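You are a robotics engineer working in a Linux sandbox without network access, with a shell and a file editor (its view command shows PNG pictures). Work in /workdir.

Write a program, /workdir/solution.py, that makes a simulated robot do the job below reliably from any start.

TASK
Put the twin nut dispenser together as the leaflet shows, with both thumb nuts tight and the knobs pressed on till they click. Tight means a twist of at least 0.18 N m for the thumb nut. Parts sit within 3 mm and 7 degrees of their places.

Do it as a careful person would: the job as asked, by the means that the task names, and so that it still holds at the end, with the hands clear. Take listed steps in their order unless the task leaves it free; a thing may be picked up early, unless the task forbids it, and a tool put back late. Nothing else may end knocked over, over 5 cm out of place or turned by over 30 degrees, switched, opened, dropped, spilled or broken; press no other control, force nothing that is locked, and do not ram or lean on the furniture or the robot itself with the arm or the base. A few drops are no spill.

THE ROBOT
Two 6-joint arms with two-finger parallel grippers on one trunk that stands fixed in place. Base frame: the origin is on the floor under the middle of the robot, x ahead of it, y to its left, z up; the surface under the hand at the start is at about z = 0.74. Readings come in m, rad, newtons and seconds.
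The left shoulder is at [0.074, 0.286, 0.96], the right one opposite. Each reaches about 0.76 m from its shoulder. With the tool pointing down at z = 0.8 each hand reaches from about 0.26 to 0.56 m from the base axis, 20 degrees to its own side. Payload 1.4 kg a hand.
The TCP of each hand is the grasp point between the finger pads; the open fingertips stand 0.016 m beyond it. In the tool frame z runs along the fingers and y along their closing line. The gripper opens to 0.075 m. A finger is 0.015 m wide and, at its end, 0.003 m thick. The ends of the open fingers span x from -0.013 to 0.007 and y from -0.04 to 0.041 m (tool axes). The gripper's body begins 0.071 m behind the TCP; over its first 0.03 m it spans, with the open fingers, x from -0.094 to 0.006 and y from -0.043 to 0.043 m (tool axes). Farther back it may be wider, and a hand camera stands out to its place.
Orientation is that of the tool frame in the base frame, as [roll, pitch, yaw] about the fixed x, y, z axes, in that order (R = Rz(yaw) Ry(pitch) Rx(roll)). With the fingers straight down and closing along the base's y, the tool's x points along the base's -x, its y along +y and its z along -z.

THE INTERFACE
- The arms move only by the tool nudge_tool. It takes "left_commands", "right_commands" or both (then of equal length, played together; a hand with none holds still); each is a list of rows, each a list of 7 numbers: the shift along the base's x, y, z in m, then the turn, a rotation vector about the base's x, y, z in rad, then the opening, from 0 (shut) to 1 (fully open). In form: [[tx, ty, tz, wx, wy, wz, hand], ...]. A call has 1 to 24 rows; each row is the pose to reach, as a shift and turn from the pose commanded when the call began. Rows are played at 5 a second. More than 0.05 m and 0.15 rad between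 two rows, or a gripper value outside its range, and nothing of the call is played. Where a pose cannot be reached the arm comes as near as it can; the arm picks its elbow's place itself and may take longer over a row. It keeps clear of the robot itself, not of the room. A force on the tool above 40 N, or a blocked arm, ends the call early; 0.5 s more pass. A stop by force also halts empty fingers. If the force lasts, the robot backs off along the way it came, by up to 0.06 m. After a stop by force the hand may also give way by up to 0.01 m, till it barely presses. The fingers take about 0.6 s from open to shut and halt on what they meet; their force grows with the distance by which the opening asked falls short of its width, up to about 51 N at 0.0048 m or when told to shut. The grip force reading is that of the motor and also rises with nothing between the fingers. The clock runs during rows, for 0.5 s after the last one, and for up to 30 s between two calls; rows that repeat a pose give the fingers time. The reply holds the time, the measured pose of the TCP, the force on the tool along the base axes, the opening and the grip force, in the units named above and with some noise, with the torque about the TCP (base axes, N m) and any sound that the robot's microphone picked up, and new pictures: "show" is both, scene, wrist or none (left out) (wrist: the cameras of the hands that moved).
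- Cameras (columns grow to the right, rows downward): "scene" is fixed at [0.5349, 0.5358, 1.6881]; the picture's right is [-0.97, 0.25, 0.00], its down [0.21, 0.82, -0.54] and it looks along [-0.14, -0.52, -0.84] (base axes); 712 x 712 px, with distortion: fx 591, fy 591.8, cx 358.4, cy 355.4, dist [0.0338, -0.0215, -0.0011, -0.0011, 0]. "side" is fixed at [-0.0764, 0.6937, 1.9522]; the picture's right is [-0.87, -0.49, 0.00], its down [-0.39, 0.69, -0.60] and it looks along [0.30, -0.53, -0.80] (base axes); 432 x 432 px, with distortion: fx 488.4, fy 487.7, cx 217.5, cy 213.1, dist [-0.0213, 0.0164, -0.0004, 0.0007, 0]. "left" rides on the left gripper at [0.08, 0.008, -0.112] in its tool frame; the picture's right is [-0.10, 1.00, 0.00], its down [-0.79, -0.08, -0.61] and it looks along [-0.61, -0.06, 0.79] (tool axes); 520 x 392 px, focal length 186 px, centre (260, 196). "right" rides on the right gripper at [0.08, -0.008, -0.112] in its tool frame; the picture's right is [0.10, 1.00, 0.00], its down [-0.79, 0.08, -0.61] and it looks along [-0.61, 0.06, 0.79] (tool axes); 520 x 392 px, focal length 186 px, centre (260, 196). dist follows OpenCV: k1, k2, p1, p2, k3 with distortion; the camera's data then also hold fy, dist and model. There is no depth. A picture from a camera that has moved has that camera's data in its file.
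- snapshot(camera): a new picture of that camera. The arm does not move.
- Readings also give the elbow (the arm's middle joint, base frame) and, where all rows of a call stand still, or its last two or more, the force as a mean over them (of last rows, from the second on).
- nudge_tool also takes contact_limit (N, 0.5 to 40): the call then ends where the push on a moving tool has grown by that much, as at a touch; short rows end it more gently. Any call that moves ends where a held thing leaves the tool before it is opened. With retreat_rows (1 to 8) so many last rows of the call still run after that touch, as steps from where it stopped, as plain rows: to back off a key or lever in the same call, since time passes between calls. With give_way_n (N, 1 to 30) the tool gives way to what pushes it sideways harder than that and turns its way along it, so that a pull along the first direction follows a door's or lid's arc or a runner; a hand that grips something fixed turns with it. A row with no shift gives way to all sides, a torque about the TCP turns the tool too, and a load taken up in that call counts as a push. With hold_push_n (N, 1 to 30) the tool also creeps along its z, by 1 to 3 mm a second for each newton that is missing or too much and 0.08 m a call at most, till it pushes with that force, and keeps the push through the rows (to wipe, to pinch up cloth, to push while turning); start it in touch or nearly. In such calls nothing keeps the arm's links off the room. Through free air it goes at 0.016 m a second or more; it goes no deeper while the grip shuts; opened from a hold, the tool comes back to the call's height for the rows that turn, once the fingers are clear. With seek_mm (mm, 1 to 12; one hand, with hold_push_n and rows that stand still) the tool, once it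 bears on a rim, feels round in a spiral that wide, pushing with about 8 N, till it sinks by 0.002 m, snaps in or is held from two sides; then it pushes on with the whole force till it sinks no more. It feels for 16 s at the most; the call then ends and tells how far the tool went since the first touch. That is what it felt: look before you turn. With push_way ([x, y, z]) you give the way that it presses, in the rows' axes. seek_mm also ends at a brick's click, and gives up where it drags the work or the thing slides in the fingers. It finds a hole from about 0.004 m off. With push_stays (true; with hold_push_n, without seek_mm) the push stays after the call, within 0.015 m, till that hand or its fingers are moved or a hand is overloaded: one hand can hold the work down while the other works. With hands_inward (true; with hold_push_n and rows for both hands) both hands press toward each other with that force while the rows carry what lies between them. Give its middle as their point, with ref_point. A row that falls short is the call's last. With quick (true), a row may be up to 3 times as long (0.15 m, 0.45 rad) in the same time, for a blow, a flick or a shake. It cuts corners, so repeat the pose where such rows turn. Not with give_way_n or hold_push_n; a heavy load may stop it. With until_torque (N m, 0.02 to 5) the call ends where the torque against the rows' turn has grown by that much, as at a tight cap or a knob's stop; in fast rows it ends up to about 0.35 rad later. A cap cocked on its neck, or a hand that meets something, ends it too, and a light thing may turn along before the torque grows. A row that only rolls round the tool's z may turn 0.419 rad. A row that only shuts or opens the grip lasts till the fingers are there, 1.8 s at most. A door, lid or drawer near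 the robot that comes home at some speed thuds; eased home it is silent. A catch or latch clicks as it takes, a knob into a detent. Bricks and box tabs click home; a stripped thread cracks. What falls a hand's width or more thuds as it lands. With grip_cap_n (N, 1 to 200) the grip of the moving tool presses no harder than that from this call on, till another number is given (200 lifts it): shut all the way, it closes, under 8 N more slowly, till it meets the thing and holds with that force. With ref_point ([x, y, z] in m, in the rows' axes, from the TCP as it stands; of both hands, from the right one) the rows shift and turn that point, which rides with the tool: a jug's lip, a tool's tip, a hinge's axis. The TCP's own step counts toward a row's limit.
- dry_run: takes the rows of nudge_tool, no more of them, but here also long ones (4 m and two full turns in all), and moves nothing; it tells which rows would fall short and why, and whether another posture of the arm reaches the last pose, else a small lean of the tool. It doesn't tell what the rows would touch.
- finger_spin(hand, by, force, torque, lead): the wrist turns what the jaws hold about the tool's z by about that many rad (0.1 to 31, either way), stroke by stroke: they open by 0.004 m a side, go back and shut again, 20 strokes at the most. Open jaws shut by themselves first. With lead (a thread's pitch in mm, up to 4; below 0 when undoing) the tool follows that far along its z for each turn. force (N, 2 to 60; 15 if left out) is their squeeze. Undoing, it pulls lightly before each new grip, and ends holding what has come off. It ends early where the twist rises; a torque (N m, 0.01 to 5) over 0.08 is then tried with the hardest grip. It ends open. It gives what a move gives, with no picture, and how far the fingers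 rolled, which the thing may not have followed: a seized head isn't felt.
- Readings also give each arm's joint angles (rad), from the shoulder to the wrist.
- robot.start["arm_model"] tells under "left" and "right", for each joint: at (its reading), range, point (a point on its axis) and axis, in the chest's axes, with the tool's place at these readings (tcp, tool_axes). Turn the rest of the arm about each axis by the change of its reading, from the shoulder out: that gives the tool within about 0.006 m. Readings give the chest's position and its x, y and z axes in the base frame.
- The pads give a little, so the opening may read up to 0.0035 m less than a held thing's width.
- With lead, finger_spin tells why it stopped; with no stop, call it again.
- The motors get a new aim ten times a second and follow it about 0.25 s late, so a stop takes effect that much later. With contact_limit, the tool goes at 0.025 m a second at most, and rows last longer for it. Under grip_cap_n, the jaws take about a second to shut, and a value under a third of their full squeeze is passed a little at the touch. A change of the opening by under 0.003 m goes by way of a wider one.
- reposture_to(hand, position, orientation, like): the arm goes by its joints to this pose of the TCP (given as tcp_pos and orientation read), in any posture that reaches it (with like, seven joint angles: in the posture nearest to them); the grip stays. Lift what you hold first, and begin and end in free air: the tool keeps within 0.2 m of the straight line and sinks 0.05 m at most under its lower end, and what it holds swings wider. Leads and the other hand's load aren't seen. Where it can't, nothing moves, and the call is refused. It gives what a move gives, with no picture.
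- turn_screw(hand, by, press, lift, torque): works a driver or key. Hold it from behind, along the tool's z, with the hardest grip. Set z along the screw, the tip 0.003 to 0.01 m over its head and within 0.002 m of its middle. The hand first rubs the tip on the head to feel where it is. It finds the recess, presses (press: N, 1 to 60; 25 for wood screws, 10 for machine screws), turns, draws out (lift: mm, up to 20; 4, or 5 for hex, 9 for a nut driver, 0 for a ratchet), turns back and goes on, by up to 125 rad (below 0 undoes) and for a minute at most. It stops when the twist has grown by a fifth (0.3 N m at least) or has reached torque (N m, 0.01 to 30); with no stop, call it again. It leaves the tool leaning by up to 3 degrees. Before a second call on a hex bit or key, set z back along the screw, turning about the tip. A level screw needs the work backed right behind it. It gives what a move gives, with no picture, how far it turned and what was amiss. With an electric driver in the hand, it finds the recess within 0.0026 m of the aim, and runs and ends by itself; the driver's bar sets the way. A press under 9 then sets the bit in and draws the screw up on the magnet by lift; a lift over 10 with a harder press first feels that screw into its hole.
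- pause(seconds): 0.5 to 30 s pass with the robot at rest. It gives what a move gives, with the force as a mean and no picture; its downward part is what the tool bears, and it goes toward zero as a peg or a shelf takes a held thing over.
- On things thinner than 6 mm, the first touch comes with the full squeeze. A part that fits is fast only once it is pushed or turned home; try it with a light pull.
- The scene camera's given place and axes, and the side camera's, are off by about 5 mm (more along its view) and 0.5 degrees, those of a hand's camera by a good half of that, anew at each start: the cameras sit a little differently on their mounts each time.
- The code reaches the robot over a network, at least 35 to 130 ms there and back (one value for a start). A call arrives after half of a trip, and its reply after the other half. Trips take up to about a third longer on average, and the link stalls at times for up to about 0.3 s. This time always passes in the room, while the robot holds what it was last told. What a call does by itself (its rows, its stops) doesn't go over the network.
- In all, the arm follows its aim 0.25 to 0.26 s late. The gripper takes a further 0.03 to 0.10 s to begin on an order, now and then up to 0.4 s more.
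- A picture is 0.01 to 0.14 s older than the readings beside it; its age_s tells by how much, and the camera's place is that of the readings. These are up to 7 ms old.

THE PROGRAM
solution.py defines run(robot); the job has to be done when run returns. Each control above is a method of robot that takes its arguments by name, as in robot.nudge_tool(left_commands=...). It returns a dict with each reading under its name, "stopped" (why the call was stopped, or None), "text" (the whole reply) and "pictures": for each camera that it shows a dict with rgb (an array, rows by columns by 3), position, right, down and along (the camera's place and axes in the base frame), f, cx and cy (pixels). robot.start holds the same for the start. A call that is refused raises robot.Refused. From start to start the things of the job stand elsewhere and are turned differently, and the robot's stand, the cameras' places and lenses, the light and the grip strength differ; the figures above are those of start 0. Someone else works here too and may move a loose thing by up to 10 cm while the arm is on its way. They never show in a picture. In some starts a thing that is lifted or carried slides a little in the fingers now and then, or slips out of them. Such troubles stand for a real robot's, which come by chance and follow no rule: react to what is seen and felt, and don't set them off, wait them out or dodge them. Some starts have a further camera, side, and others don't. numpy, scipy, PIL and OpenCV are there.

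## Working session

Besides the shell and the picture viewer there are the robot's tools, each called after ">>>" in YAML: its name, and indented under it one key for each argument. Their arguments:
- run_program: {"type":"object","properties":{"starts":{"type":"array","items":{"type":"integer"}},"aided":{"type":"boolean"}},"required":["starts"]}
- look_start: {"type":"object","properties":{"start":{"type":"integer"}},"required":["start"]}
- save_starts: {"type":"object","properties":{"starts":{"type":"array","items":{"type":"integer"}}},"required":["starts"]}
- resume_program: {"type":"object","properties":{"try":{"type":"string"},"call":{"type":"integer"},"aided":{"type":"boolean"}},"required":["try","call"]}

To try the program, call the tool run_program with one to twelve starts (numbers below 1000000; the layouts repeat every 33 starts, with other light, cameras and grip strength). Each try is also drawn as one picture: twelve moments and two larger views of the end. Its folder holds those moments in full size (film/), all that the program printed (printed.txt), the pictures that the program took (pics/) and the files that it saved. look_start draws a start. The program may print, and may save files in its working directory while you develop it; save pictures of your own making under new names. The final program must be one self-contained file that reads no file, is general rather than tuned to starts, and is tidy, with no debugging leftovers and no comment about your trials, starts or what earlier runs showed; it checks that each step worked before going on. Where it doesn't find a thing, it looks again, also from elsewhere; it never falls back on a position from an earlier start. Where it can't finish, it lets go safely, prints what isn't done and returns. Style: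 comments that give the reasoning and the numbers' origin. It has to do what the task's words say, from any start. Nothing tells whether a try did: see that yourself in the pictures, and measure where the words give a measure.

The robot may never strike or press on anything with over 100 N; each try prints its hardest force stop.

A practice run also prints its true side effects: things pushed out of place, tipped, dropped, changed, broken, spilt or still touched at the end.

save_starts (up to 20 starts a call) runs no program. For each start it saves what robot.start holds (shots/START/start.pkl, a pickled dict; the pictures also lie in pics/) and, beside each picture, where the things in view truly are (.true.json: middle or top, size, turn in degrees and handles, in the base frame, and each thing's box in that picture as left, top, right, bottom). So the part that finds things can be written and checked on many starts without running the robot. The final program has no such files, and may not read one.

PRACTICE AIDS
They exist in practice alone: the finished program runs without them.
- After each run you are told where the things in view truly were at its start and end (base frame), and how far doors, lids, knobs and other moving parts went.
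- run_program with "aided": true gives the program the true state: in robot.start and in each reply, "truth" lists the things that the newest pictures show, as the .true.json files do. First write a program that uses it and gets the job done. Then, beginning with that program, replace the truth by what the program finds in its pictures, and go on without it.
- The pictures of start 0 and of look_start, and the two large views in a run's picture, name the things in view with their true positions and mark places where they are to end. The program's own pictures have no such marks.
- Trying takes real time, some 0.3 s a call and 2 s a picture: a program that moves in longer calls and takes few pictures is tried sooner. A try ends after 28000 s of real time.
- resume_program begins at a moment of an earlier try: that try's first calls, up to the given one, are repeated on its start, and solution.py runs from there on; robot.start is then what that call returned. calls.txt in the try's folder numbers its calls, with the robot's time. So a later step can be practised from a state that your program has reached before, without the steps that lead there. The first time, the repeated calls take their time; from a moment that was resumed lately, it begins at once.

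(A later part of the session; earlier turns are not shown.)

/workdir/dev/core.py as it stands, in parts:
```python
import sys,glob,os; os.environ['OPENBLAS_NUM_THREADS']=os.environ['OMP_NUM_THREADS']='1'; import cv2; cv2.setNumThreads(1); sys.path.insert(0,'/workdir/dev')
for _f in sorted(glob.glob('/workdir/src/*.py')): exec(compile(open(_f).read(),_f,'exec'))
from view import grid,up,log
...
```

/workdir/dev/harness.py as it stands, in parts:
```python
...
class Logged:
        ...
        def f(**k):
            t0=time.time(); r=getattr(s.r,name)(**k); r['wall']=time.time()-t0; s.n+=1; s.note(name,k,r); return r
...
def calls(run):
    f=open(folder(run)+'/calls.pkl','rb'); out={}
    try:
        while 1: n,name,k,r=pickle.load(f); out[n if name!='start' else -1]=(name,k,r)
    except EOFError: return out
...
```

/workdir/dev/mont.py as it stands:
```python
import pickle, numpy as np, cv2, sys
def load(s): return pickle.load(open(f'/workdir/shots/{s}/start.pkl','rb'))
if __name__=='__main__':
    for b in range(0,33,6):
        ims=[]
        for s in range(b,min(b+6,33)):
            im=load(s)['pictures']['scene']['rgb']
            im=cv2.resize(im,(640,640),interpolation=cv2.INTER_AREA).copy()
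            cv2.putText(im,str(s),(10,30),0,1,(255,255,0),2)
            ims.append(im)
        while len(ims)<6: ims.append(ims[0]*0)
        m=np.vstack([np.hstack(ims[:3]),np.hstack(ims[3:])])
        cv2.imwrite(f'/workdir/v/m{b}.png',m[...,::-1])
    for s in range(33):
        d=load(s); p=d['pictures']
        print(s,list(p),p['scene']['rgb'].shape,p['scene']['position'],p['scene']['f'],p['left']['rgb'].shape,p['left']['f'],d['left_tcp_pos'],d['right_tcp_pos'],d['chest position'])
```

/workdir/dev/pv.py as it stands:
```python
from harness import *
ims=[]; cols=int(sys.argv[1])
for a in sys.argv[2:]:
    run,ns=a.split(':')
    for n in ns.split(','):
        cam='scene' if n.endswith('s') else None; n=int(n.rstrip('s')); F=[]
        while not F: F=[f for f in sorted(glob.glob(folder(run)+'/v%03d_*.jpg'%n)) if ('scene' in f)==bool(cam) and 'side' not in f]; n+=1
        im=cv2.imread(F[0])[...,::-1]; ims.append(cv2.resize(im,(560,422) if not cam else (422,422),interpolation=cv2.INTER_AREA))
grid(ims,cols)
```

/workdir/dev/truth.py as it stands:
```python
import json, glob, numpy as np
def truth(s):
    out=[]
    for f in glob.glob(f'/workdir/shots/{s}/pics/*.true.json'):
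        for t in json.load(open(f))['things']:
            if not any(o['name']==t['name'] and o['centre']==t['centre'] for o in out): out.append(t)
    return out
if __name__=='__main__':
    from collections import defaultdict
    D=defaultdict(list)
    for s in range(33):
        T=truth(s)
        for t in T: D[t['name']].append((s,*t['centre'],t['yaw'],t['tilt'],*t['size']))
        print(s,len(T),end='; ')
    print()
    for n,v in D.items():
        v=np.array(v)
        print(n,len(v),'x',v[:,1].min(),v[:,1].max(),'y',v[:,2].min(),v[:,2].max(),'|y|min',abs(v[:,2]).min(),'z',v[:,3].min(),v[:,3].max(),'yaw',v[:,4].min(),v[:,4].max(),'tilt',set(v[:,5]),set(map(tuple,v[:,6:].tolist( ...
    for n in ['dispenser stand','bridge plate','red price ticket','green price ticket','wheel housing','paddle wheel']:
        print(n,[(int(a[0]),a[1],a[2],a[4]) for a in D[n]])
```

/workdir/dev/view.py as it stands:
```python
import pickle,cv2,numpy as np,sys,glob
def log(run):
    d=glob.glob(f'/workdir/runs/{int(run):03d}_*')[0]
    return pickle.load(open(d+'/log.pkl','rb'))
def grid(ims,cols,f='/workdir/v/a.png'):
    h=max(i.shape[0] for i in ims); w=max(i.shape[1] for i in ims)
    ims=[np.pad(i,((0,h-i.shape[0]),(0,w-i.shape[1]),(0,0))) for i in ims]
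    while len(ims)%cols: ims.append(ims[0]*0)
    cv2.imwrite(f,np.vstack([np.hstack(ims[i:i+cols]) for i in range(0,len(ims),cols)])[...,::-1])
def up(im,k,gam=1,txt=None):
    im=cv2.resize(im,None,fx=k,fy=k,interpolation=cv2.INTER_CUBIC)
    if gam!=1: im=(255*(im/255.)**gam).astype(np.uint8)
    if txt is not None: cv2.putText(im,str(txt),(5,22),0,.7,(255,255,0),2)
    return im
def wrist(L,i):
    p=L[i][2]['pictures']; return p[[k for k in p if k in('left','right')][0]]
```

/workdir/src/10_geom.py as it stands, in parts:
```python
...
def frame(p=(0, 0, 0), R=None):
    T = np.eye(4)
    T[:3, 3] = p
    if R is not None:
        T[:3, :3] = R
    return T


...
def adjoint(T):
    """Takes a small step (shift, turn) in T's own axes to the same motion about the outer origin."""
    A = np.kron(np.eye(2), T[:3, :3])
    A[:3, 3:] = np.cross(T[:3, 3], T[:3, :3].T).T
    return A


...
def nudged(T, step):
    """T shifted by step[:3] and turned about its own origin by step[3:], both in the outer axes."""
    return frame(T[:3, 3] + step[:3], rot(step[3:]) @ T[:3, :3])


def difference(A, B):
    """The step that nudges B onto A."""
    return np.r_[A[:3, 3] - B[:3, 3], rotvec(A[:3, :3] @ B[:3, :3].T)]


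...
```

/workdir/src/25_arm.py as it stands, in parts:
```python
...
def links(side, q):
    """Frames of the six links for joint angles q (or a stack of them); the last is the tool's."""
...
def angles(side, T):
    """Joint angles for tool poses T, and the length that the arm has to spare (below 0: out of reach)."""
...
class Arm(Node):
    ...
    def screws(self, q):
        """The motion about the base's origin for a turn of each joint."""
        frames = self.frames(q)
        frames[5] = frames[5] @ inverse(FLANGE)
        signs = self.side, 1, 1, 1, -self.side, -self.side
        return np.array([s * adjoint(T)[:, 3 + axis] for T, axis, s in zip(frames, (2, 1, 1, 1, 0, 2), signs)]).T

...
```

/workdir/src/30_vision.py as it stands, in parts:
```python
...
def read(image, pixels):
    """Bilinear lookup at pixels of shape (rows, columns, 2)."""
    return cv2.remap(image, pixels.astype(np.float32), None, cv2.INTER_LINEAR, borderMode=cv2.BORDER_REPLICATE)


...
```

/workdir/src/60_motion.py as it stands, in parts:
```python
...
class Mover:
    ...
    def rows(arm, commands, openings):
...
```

```bash
cd /workdir; mkdir -p snap; cp -r src snap/024; sed -i "s#sorted(glob.glob('/workdir/src/\*.py'))#sorted(glob.glob(os.environ.get('SRC','/workdir/src')+'/*.py'))#" dev/core.py; sec(){ awk -v a="$2" -v n="$3" '/^==/{p=($0~a)?++k==n:0} p' runs/$1/log.txt | cut -c1-190; }; sec 024_start1 knob 2 | head -8;  sec 024_start1 knob 2 | tail -4; sec 024_start1 knob 3; sec 024_start1 knob 4;  sec 024_start1 screw 2; sec 024_start1 wheel 2; cd dev; python3 pv.py 3 024_1:469,475,585,588,593,436
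```

```text
== knob call 467 t 860.5 cpu 59
  pick knob left tilt -6 w 28.5 at [0.560 0.252 0.749] trust 0.95
    471 look knob 0.93  e-t(abs) [-1.1 0.5 0.0]
    475 steer 3 from 6.2 [0.6 11.5 -11.5 0.1 1.5 -0.7]
    477 look knob 0.96  e-t [0.7 -0.1 0.8] tilt 1
    width 26.2 in hand [0.4 -0.1 11.2 -0.2 0.9 0.1]
    479 look knob 0.96 wheel -1.00 off [5.3 7.5 26.2 -0.8 -0.6 0.9] e-t [-1.0 1.2 -0.6] tilt 91
    482 steer 2 from 7.1 [1.6 3.4 15.7 0.1 -0.1 -0.3]
  TROUBLE 584 the knob does not go in
  put down [0.365 0.165 0.740]
    585 look knob 1.00  e-t [-0.8 2.7 -2.1] tilt 6
    588 look knob 0.90  e-t(abs) [-3.3 -1.6 -0.1]
== knob call 588 t 1021.5 cpu 72
  pick knob left tilt -12 w 28.5 at [0.415 0.149 0.749] trust 0.79
    589 look knob 0.97  e-t(abs) [-3.4 -1.5 -0.1]
  STOP 590 stopped in row 5 (left hand): the force on the tool passed its limit at 40 N (the readings are from after the stop); the commanded pose is now the measured one
  TROUBLE 590 stopped in row 5 (left hand): the force on the tool passed its limit at 40 N (the readings are from after the stop); the commanded pose is now the measured one
== knob call 590 t 1026.5 cpu 73
  pick knob left tilt -18 w 28.5 at [0.415 0.150 0.749] trust 0.90
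    591 look knob 1.00  e-t(abs) [-3.3 -1.3 -0.1]
    595 steer 3 from 39.4 [-30.8 -15.6 -8.0 3.6 -8.2 4.2]
  TROUBLE 596 the fingers missed the knob
== screw call 223 t 421.8 cpu 36
  sweep left 48 105.0
    224 look nut 1.00  e-t [-0.0 -0.4 -0.1] tilt 0
  STOP 255 stopped in row 4 (left hand): the force on the tool passed its limit at 40 N (the readings are from after the stop); the commanded pose is now the measured one
  TROUBLE 255 stopped in row 4 (left hand): the force on the tool passed its limit at 40 N (the readings are from after the stop); the commanded pose is now the measured one
    twists 0.09 | 0.06 | 0.08 | 0.05 | 0.07 | 0.07 | 0.09 | 0.09
== paddle wheel call 434 t 797.1 cpu 50
  pick paddle wheel right tilt 12 w 21.7 at [0.534 -0.328 0.758] trust 0.86
    436 look wheel 0.89  e-t(abs) [14.1 1.8 -0.1]
  TROUBLE 436 the paddle wheel lies otherwise than it seemed
```

View /workdir/v/a.png

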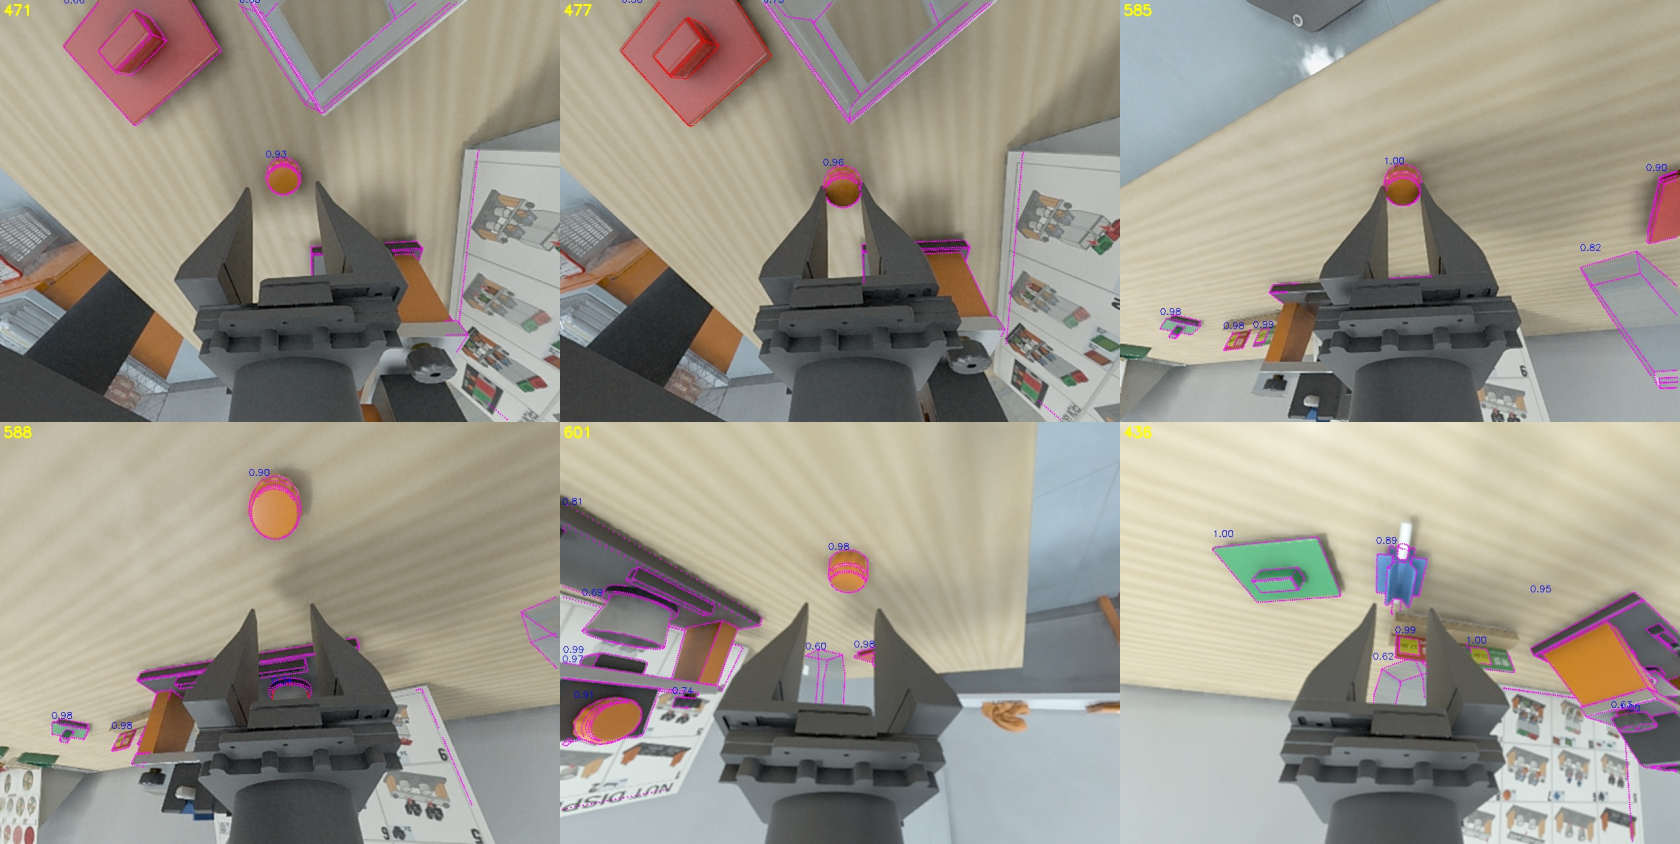

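```bash
cd /workdir/dev; cat > rd.py <<'E'
from harness import *
C=calls(sys.argv[1])
for a in sys.argv[2:]:
    a,_,b=a.partition('-')
    for n in range(int(a),int(b or a)+1):
        name,k,r=C[n]; side=[s for s in('left','right') if s+'_commands' in k]
        if not side: print(n,name,k); continue
        s=side[0]; rows=np.array(k[s+'_commands']); T=frame(r[s+'_tcp_pos'],Rotation.from_euler('xyz',r[s+'_orientation']).as_matrix()); q,sp=angles(1 if s=='right' else -1,T)
        extra=[l for l in r['text'].split('\n') if ':' not in l[:28] and 'joints allow' not in l]
        print(n,s[0],len(rows),'cmd',(rows[-1,:3]*1e3).round(0),'p',r[s+'_tcp_pos'],'q',q.round(2),'F',r[s+'_wrist_force'],'w',r[s+'_width'],*[e[:200] for e in extra])
E
python3 rd.py 024_1 252-255 471-476 589-595
```

```text
252 l 1 cmd [-2.  3. -2.] p [0.6143, 0.119, 0.8741] q [0.45 0.9  1.12 0.49 2.24 0.7 ] F [-0.9, 0.8, -0.4] w 0.0444
253 l 1 cmd [0. 0. 0.] p [0.6137, 0.1183, 0.8723] q [0.45 0.89 1.12 0.49 2.21 0.7 ] F [-0.1, -0.2, 0.6] w 0.0237
254 l 11 cmd [13.  7. -6.] p [0.6262, 0.1297, 0.8641] q [ 0.16  1.05  0.83  0.77  0.87 -1.03] F [-6.1, 0.2, -0.4] w 0.0235
255 l 9 cmd [-11. -10.   8.] p [0.6253, 0.1295, 0.8667] q [ 0.16  1.01  0.9   0.71  0.88 -1.02] F [-5.4, 0.8, -0.1] w 0.0444 stopped in row 4 (left hand): the force on the tool passed its limit at 40 N (the readings are from after the stop); the commanded pose is now the measured one
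471 l 3 cmd [-22.   7. -58.] p [0.5642, 0.2398, 0.7974] q [ 0.26  1.05  1.02  1.05  1.75 -1.64] F [-2.6, 0.8, 1.1] w 0.049
472 l 4 cmd [  2.   0. -35.] p [0.5682, 0.2392, 0.7684] q [ 0.26  1.11  1.02  0.98  1.75 -1.64] F [-0.3, 0.5, 2.2] w 0.049
473 l 3 cmd [ 1.  0. 13.] p [0.5679, 0.2391, 0.7776] q [ 0.26  1.11  0.98  1.03  1.74 -1.64] F [-3.9, 0.8, 0.2] w 0.049
474 l 2 cmd [ 4.  0. -6.] p [0.5731, 0.2378, 0.7781] q [ 0.26  1.12  0.97  1.02  1.74 -1.64] F [-2.1, 0.3, 2.2] w 0.049
475 l 3 cmd [ 2.  0. -2.] p [0.5756, 0.239, 0.7762] q [ 0.26  1.12  0.97  1.01  1.74 -1.65] F [-2.2, 0.3, 1.1] w 0.049
476 l 1 cmd [0. 0. 0.] p [0.5733, 0.2397, 0.7751] q [ 0.25  1.12  0.97  1.01  1.74 -1.65] F [-3.8, 0.1, 3.4] w 0.0262
589 l 8 cmd [-33.  24. -32.] p [0.4511, 0.1337, 0.7779] q [0.36 1.04 1.09 1.09 1.52 0.19] F [-5.4, 2.0, -0.1] w 0.0488
590 l 6 cmd [  6.  -1. -37.] p [0.4616, 0.1295, 0.7578] q [0.36 1.1  1.06 1.04 1.51 0.19] F [-0.6, 0.7, -0.2] w 0.0488 stopped in row 5 (left hand): the force on the tool passed its limit at 40 N (the readings are from after the stop); the commanded pose is now the measured one
591 l 6 cmd [-16.  13.  47.] p [0.4444, 0.1436, 0.7943] q [0.3  0.96 1.2  1.07 1.46 0.41] F [2.6, -1.3, -1.7] w 0.0488
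592 l 7 cmd [  4.  -3. -50.] p [0.4551, 0.1384, 0.7666] q [0.3  1.   1.22 0.95 1.46 0.42] F [0.0, -0.3, 1.1] w 0.0488
593 l 7 cmd [-8.  3. -7.] p [0.4501, 0.1405, 0.7576] q [0.3  1.02 1.23 0.95 1.47 0.42] F [-1.4, 1.0, 1.1] w 0.0488
594 l 7 cmd [-8.  2. -5.] p [0.4518, 0.1397, 0.7564] q [0.31 1.02 1.22 0.95 1.47 0.42] F [-2.2, 0.5, 2.7] w 0.0488
595 l 7 cmd [-5. -0. -5.] p [0.4521, 0.1403, 0.7563] q [0.3  1.03 1.21 0.96 1.46 0.42] F [-0.4, 1.1, 5.3] w 0.0488
```

```bash
cd /workdir/dev; cat > t_cmd.py <<'E'
from harness import *
def series(run,side):
    C=calls(run); a=Arm(side,C[-1][2]); cmd=a.told.copy(); out=[]
    for n in sorted(C):
        name,k,r=C[n]
        if side+'_commands' not in k: continue
        a.read(r); rows=np.array(k[side+'_commands']); cmd=nudged(cmd,rows[-1,:6])
        if r['stopped']: cmd=a.told.copy()
        J=adjoint(frame(-a.told[:3,3]))@a.screws(a.q); tau=J.T@np.r_[r[side+'_wrist_force'],r[side+'_moment']]
        c=angles(a.side,cmd)[0]; est=links(a.side,a.q-tau/STIFFNESS)[5]
        out.append((n,c-a.q,tau,difference(est,cmd),bool(r['stopped']),a.q.copy()))
    return out
if __name__=='__main__':
  for run,side in ('024_0','right'),('024_9','left'),('024_8','right'),('024_1','right'):
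    o=series(run,side); d=np.array([x[1] for x in o]); t=np.array([x[2] for x in o]); D=np.array([x[3] for x in o])*[1e3,1e3,1e3,57,57,57]
    fit=[np.polyfit(d[:,j],t[:,j],1) for j in range(6)]
    print(run,side,'K',np.array([f[0] for f in fit]).round(1),'off mrad',np.array([f[1]/f[0]*1e3 for f in fit]).round(1),'res mrad',np.array([np.std(t[:,j]-np.polyval(fit[j],d[:,j]))/STIFFNESS[j]*1e3 for j in range(6)]).round(1))
    print('   cart mean',D.mean(0).round(1),'sd',D.std(0).round(1))
  o=series('024_1','left')
  for i in range(0,len(o),25): print(o[i][0],(np.median([x[3] for x in o[i:i+25]],0)*[1e3,1e3,1e3,57,57,57]).round(1),[x[0] for x in o[i:i+25] if x[4]])
E
python3 t_cmd.py
```

```text
024_0 right K [-48.6 -12.8 -38.7   1.7  -6.6  -2.3] off mrad [ 0.7  1.1 -5.9  9.  -6.7 10.2] res mrad [ 3.8  7.7  7.1 53.  14.9  7.5]
   cart mean [-1.8  0.8  1.8 -0.1  0.5  0.3] sd [12.8  7.5 11.6  2.   3.7  1. ]
024_9 left K [-22.4  -7.6 -42.9   8.5  -3.1  -1.4] off mrad [ -0.4  -2.8   3.1  -1.2   4.4 -10.5] res mrad [ 3.1  8.   8.3 56.5 10.4  7.9]
   cart mean [-2.8  1.  -0.4  0.2  0.7  0. ] sd [15.   7.4 10.2  2.1  4.2  0.8]
024_8 right K [-47.3 -20.4 -45.3   0.3  -3.7  -8.7] off mrad [ -0.4  -3.2  -2.7 467.  -19.    1.8] res mrad [ 5.1  9.8  7.  56.9 20.9  8.5]
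   cart mean [ 3.   2.3  3.   0.3 -0.9  0.4] sd [12.9  8.3 15.2  2.1  4.   1.1]
024_1 right K [-26.7 -12.3 -40.3   5.7  -4.   -4.5] off mrad [-3.1 -0.5  0.8 18.1 -4.6 -7.2] res mrad [ 6.8  9.4  9.3 67.2 23.7 15. ]
   cart mean [ 4.   0.8  2.5  0.2 -1.   0.4] sd [15.8 11.4 16.7  3.   5.   1.1]
1 [-2.5 -1.3 -1.1 -0.3  0.7 -0. ] []
45 [-0.7 -2.4  4.2 -0.5  0.2 -0.1] []
199 [-0.2  0.1 -2.8  0.   0.3 -0.4] []
226 [ 8.2 -1.4 12.4 -0.8 -3.  -0.2] []
251 [-2.   8.7 -7.4  0.9  0.3  0. ] [255]
276 [-17.4   9.  -27.3   1.4   4.4  -0.1] []
301 [ -8.5   6.  -16.6   0.8   2.   -0.2] []
326 [ -4.5   5.8 -15.    0.7   0.7  -0.3] []
351 [-10.6   7.9 -19.3   1.1   2.2  -0.3] []
376 [ -8.4  -0.6 -13.5  -1.4   1.7  -0.9] []
419 [ 5.3 -2.7 -4.8 -1.3 -1.5 -0.3] []
479 [ -8.4  -2.8 -19.2   0.8   2.   -2.4] []
507 [ -4.7  -1.3 -16.    0.3   1.4  -1.8] []
534 [ -4.1  -1.3 -15.5   0.    2.6  -1.3] []
561 [ -0.   -2.6 -24.    2.1   5.1  -0.9] []
589 [ 5.8 -0.6  1.9  0.4 -1.3 -0.4] [590]
681 [ 1.2 -1.1 -0.9  0.3 -0.1 -0. ] []
708 [-3.6 -0.1 -2.4  0.6  2.6 -0.5] []
```

```bash
cd /workdir; ls; wc -l src/*.py dev/*.py; cat solution.py
```

```text
dev
pics
runs
shots
snap
solution.py
src
start0
v
   194 src/10_geom.py
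   107 src/20_parts.py
   253 src/25_arm.py
   362 src/30_vision.py
   131 src/35_search.py
   180 src/40_world.py
   252 src/50_plan.py
   176 src/60_motion.py
    94 src/65_eyes.py
   221 src/70_hands.py
   147 src/80_job.py
    23 dev/an.py
    18 dev/armerr.py
    29 dev/armfit.py
    72 dev/ba.py
    88 dev/base.py
    16 dev/colplot.py
    37 dev/colstat.py
    25 dev/core.py
    29 dev/eng.py
    87 dev/ex.py
    52 dev/fingerfit.py
    23 dev/fit1.py
    51 dev/harness.py
    34 dev/kin.py
    10 dev/kp.py
    17 dev/lag.py
     4 dev/lag2.py
    11 dev/lag3.py
    27 dev/looks.py
    13 dev/mk_layouts.py
    48 dev/mock.py
    61 dev/models0.py
    16 dev/mont.py
   176 dev/old_geom.py
   212 dev/old_vision.py
    12 dev/plot.py
     9 dev/pv.py
    10 dev/rd.py
   117 dev/refit.py
    11 dev/replay.py
     8 dev/show.py
    14 dev/summ.py
     9 dev/t_cls.py
    20 dev/t_cmd.py
    14 dev/t_est.py
    21 dev/t_find.py
    30 dev/t_hold.py
    10 dev/t_leaf.py
    10 dev/t_leaf2.py
     6 dev/t_leaf3.py
    42 dev/t_plan.py
    11 dev/t_plat.py
    18 dev/t_rack.py
    22 dev/t_survey.py
     8 dev/t_v.py
    20 dev/t_zoom.py
    20 dev/truth.py
    16 dev/view.py
    14 dev/z.py
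  3768 total
import sys; sys.path.insert(0,'/workdir/dev')
from ex import *
def run(robot): main(robot)
```

```bash
cd /workdir; cat src/10_geom.py src/20_parts.py
```

```text
import cv2
import numpy as np
from scipy.spatial import KDTree
from scipy.spatial.transform import Rotation

MM = 0.001
DEG = np.pi / 180
EX, EY, EZ = np.eye(3)
TABLE = 0.74
# Materials. VAGUE hides what is behind it but has no edges that could be trusted.
NOTHING, VAGUE, BLACK, ORANGE, METAL, WHITE, BLUE, RED, GREEN, CLEAR, WOOD, YELLOW = range(12)


# ------------------------------------------------------------------ rigid motions

def rot(vector):
    return cv2.Rodrigues(np.asarray(vector, float).reshape(3, 1))[0]


def rotvec(matrix):
    return Rotation.from_matrix(matrix).as_rotvec()


def frame(p=(0, 0, 0), R=None):
    T = np.eye(4)
    T[:3, 3] = p
    if R is not None:
        T[:3, :3] = R
    return T


def turned(vector):
    return frame(R=rot(vector))


def at(x, y, z):
    return frame(np.array([x, y, z]) * MM)


def planar(x, y, z, yaw):
    return frame((x, y, z), rot(yaw * EZ))


def inverse(T):
    return frame(-T[:3, :3].T @ T[:3, 3], T[:3, :3].T)


def apply(T, points):
    """The points moved by T, which may be a stack of poses."""
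    points = np.asarray(points, float)
    shift = T[..., :3, 3] if points.ndim == 1 else T[..., None, :3, 3]
    return points @ np.swapaxes(T[..., :3, :3], -1, -2) + shift


def hinge(axis, angle, place=(0, 0, 0)):
    """Poses at a place, turned about axis 0, 1 or 2 by each of the angles."""
    i, j = (axis + 1) % 3, (axis + 2) % 3
    T = np.tile(frame(place), np.shape(angle) + (1, 1))
    T[..., i, i] = T[..., j, j] = np.cos(angle)
    T[..., j, i] = np.sin(angle)
    T[..., i, j] = -T[..., j, i]
    return T


def adjoint(T):
    """Takes a small step (shift, turn) in T's own axes to the same motion about the outer origin."""
    A = np.kron(np.eye(2), T[:3, :3])
    A[:3, 3:] = np.cross(T[:3, 3], T[:3, :3].T).T
    return A


def stepped(step):
    return frame(step[:3], rot(step[3:]))


def step_of(T):
    return np.r_[T[:3, 3], rotvec(T[:3, :3])]


def shifted(T, shift):
    return frame(shift) @ T


def nudged(T, step):
    """T shifted by step[:3] and turned about its own origin by step[3:], both in the outer axes."""
    return frame(T[:3, 3] + step[:3], rot(step[3:]) @ T[:3, :3])


def difference(A, B):
    """The step that nudges B onto A."""
    return np.r_[A[:3, 3] - B[:3, 3], rotvec(A[:3, :3] @ B[:3, :3].T)]


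def yaw_of(T):
    return np.arctan2(T[1, 0], T[0, 0])


def wrap(angle, period=2 * np.pi):
    return (angle + period / 2) % period - period / 2


def norm(v):
    return float(np.linalg.norm(v))


def ramp(x, zero, one):
    return np.clip((x - zero) / (one - zero), 0, 1)


def spread(shift, turn):
    """Six standard deviations from millimetres and degrees, each one number or three."""
    return np.r_[np.broadcast_to(shift, 3) * MM, np.broadcast_to(turn, 3) * DEG]


# ------------------------------------------------------------------ meshes (given in mm)

def circle(r, z, x=0, y=0, n=24):
    a = (np.arange(n) / n - 1 / 8) * 2 * np.pi
    return np.c_[x + r * np.cos(a), y + r * np.sin(a), np.full(n, z)]


def rectangle(w, d, z, x=0, y=0, n=4):
    corners = np.array([[1, -1], [1, 1], [-1, 1], [-1, -1], [1, -1]]) * [w / 2, d / 2] + [x, y]
    t = np.arange(n) * 4 / n
    return np.c_[np.interp(t, range(5), corners[:, 0]), np.interp(t, range(5), corners[:, 1]), np.full(n, z)]


def loft(stuff, *rings, tube=False):
    """A solid skinned over rings that run up its outside (and, for a tube, down its inside)."""
    n, m = len(rings[0]), len(rings)
    faces = []
    for k in range(m if tube else m - 1):
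        a, b = k * n, (k + 1) % m * n
        for i in range(n):
            j = (i + 1) % n
            faces += [(a + i, a + j, b + j), (a + i, b + j, b + i)]
    if not tube:
        top = (m - 1) * n
        for i in range(1, n - 1):
            faces += [(0, i + 1, i), (top, top + i, top + i + 1)]
    return np.vstack(rings), np.array(faces), stuff


def block(stuff, x0, x1, y0, y1, z0, z1):
    return loft(stuff, *[rectangle(x1 - x0, y1 - y0, z, (x0 + x1) / 2, (y0 + y1) / 2) for z in (z0, z1)])


def lathe(stuff, profile, x=0, n=24, tube=False):
    return loft(stuff, *[circle(r, z, x, n=n) for r, z in profile], tube=tube)


def stack(stuff, profile, x=0, y=0, tube=False):
    return loft(stuff, *[rectangle(w, d, z, x, y) for w, d, z in profile], tube=tube)


def placed(solid, T):
    return apply(T, solid[0]), solid[1], solid[2]


class Mesh:
    """A union of solids, with the edges that can show in a picture."""

    def __init__(self, *solids):
        starts = np.cumsum([0] + [len(s[0]) for s in solids])
        self.points = np.vstack([s[0] for s in solids]) * MM
        self.faces = np.vstack([s[1] + k for s, k in zip(solids, starts)])
        self.stuff = np.concatenate([np.full(len(s[1]), s[2]) for s in solids])
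        a, b, c = self.points[self.faces].transpose(1, 0, 2)
        self.normals = np.cross(b - a, c - a)
        self.normals /= np.linalg.norm(self.normals, axis=1, keepdims=True) + 1e-18
        sides = {}
        for f, (i, j, k) in enumerate(self.faces.tolist()):
            for pair in (i, j), (j, k), (k, i):
                sides.setdefault((min(pair), max(pair)), []).append(f)
        edges = np.array([(*pair, *fs) for pair, fs in sides.items() if len(fs) == 2])
        bend = np.einsum("ij,ij->i", self.normals[edges[:, 2]], self.normals[edges[:, 3]])
        self.edges = edges[bend < 0.9995]
        # Gentler bends are facets of a round surface: they show only as its outline.
        self.sharp = bend[bend < 0.9995] < np.cos(24 * DEG)
        self.low, self.high = self.points.min(0), self.points.max(0)

    def specks(self, count):
        """Points spread as evenly as can be over the surface, and their materials."""
        random = np.random.default_rng(0)
        corners = self.points[self.faces]
        area = np.linalg.norm(np.cross(corners[:, 1] - corners[:, 0], corners[:, 2] - corners[:, 0]), axis=1)
        area *= np.where(self.stuff == VAGUE, 1e-9, 1)
        faces = random.choice(len(area), 30 * count, p=area / area.sum())
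        points = np.einsum("ij,ijk->ik", random.dirichlet((1, 1, 1), len(faces)), corners[faces])
        chosen, apart = [], np.linalg.norm(points - points.mean(0), axis=1) + 1
        for _ in range(count):
            chosen.append(apart.argmax())
            apart = np.minimum(apart, np.linalg.norm(points - points[chosen[-1]], axis=1))
        return points[chosen], self.stuff[faces[chosen]]


# ------------------------------------------------------------------ the kit
# Sizes are in mm, measured by fitting these models to pictures of the kit. Each part's axes are those that it
# has in the finished dispenser, seen from the front: x to the right, y to the back, z up from its underside.

ALONG_Y = turned(-90 * DEG * EX)
STUD, STATION = 118, 48
DECK, POST_TOP, PLATE_TOP, STUD_TOP = 16, 88, 98, 110


def stand_solids():
    yield stack(BLACK, [(269.5, 112, 3.5), (269.5, 112, DECK - 1.2), (267, 109.5, DECK)], 0, -11.6)
    for s in -1, 1:
        yield stack(ORANGE, [(22, 72, DECK), (22, 52, POST_TOP)], s * STUD)
        yield lathe(METAL, [(3, POST_TOP), (3, STUD_TOP - 1), (2, STUD_TOP)], s * STUD, n=16)
        yield lathe(BLACK, [(27.5, DECK), (27.5, 22.7), (23.4, 22.7), (23.4, DECK)], s * STATION, tube=True)
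        yield stack(BLACK, [(61, 11, DECK), (61, 11, 26), (57, 7, 26), (57, 7, DECK)], s * STATION, -57, True)


def plate_solids():
    for s in -1, 1:
        yield loft(METAL, *[rectangle(85, 54, z, s * 42.5) for z in (0, 9.8)],
                   *[rectangle(33.2, 33.2, z, s * STATION) for z in (9.8, 0)], tube=True)
        yield loft(METAL, *[rectangle(46, 54, z, s * 108, n=16) for z in (0, 9.8)],
                   *[circle(3.6, z, s * STUD, n=16) for z in (9.8, 0)], tube=True)


def housing_solids():
    yield stack(BLACK, [(27, 27, 0), (31.8, 31.8, 2), (31.8, 31.8, 23), (57.8, 47.8, 23), (57.8, 47.8, 36)])
    yield block(VAGUE, -25, 25, -20, 20, 36, 37)
    # The notched walls, section by section; their top is chamfered on the outside.
    top = [(-28.9, 61.4), (-27.4, 63.3), (-7.7, 63.3), (-6.6, 61.4), (-4.31, 57.2), (-4.3, 45.8)]
    sections = [np.array([(x, 19.9, 36), (x, 23.9, 36), (x, 23.9, min(z - 0.01, 61.4)), (x, 22.4 if z > 62 else 23.9, z),
                          (x, 19.9, z)]) for x, z in top + [(-x, z) for x, z in top[::-1]]]
    side = [rectangle(w, 39.8, z, 24.9 + w / 2) for w, z in ((4, 36), (4, 61.4), (2.5, 63.3))]
    for T in hinge(2, [0, np.pi]):
        yield placed(loft(BLACK, *sections), T)
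        yield placed(loft(BLACK, *side), T)


def wheel_solids():
    """The wheel's origin is on its shaft, in the middle of the vanes."""
    solids = [lathe(WHITE, [(2.8, -44.7), (4.1, -43.2), (4.1, -18.2)], n=16), lathe(WHITE, [(4.1, 18.2), (4.1, 27.2)], n=16),
              lathe(BLUE, [(7.8, -18.2), (7.8, 18.2)], n=16)]
    solids += [placed(block(BLUE, -19.8, 19.8, -1.3, 1.3, -18.2, 18.2), turned(k * 60 * DEG * EZ)) for k in range(3)]
    return [placed(solid, ALONG_Y) for solid in solids]


def hopper_solids():
    yield stack(CLEAR, [(64.8, 54.2, 0), (64.8, 54.2, 7.3), (85.5, 55.3, 39.4), (85.5, 55.3, 103.8)])
    yield stack(WHITE, [(85.8, 55.4, 103.8), (85.8, 55.4, 108.1), (85, 54.6, 108.1), (85, 54.6, 103.8)], tube=True)


def lid_solids(colour):
    yield stack(colour, [(74, 43.6, 0), (78.2, 47.8, 2), (78.2, 47.8, 8.5), (87.5, 56.7, 8.5), (87.5, 56.7, 11.8),
                         (35, 12.8, 11.8), (35, 12.8, 26.7), (33.4, 11.2, 27.7)])


def ticket_solids(colour):
    yield block(colour, -27.1, 27.1, -1.7, 1.7, 0, 42)
    yield block(YELLOW, 1.2, 23.7, -1.75, 0, 15.5, 37.2)


def leaflet_solids():
    """An A3 sheet that leans back by 30 degrees, and the foot that it stands on."""
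    yield placed(block(WHITE, -210, 210, 0, 3, 0, 298), hinge(0, -30 * DEG, (0, 0, 2)))
    yield block(VAGUE, -210, 210, 10, 190, 0, 3)
    yield stack(VAGUE, [(300, 170, 3), (300, 10, 200)], 0, 125)


class Kind:
    """A part's shape, and the boxes (x0, x1, y0, y1, z0, z1) that the robot keeps clear of.

    period is the turn about z after which it looks the same (0: it is round); rest is the height of its origin
    where it is laid out."""

    def __init__(self, name, solids, boxes=None, period=360, rest=0):
        self.name, self.solids, self.period, self.rest = name, list(solids), period * DEG, rest * MM
        self.mesh = Mesh(*self.solids)
        self.boxes = np.array(boxes).reshape(-1, 3, 2) * MM if boxes else np.c_[self.mesh.low, self.mesh.high][None]
        self.middle = (self.mesh.low + self.mesh.high) / 2
        self.radius = norm(self.mesh.high - self.mesh.low) / 2
        self.specks, self.speck_stuff = self.mesh.specks(48)


STAND = Kind("stand", stand_solids(), [
    (-135, 135, -68, 45, 0, 16), (-78, 78, -63, 28, 16, 26), (107, 129, -36, 36, 16, 52), (-129, -107, -36, 36, 16, 52),
    (107, 129, -31, 31, 52, 88), (-129, -107, -31, 31, 52, 88), (115, 121, -3, 3, 88, 110), (-121, -115, -3, 3, 88, 110)])
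PLATE = Kind("bridge plate", plate_solids(), period=180)
CUP = Kind("cup", [lathe(WHITE, [(22, 0), (22.4, 8), (27.25, 41.6), (24.7, 41.6), (20, 4)], n=32)], period=0)
NUT = Kind("thumb nut", [lathe(BLACK, [(12.8, 5.4), (12.8, 15.4), (3.2, 15.9), (3.2, 5.4)], tube=True),
                         lathe(WOOD, [(6.9, 0), (6.9, 5.4)], n=16)], period=0)
HOUSING = Kind("housing", housing_solids(), [
    (-15, 15, -15, 15, 0, 23), (-29, 29, -24, 24, 23, 40), (-29, -25, -24, 24, 40, 63), (25, 29, -24, 24, 40, 63),
    (-29, 29, -24, -20, 40, 63), (-29, 29, 20, 24, 40, 63)], 180)
WHEEL = Kind("paddle wheel", wheel_solids(), [(-20, 20, -19, 19, -18, 18), (-4, 4, -45, 27, -4, 4)], rest=17.8)
KNOB = Kind("knob", [lathe(ORANGE, [(15, 0), (15, 12.1), (13.3, 12.6), (13.3, 17.1), (12.6, 18)])], period=0)
HOPPER = Kind("hopper", hopper_solids(),
              [(-33, 33, -28, 28, 0, 10), (-38, 38, -28, 28, 10, 24), (-43, 43, -28, 28, 24, 108)], 180)
LID_BOXES = [(-38, 38, -23, 23, 0, 8), (-44, 44, -28.5, 28.5, 8, 12), (-17, 17, -6, 6, 12, 27)]
RED_LID = Kind("red lid", lid_solids(RED), LID_BOXES, 180)
GREEN_LID = Kind("green lid", lid_solids(GREEN), LID_BOXES, 180)
RED_TICKET = Kind("red ticket", ticket_solids(RED))
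GREEN_TICKET = Kind("green ticket", ticket_solids(GREEN))
RACK = Kind("ticket rack", [block(VAGUE, -77, 77, -18, -3, 0, 18), block(VAGUE, -77, 77, 3, 18, 0, 18)])
LEAFLET = Kind("leaflet", leaflet_solids(), [(-210, 210, 0.577 * z, 190, z, z + 26) for z in range(0, 260, 26)])
```

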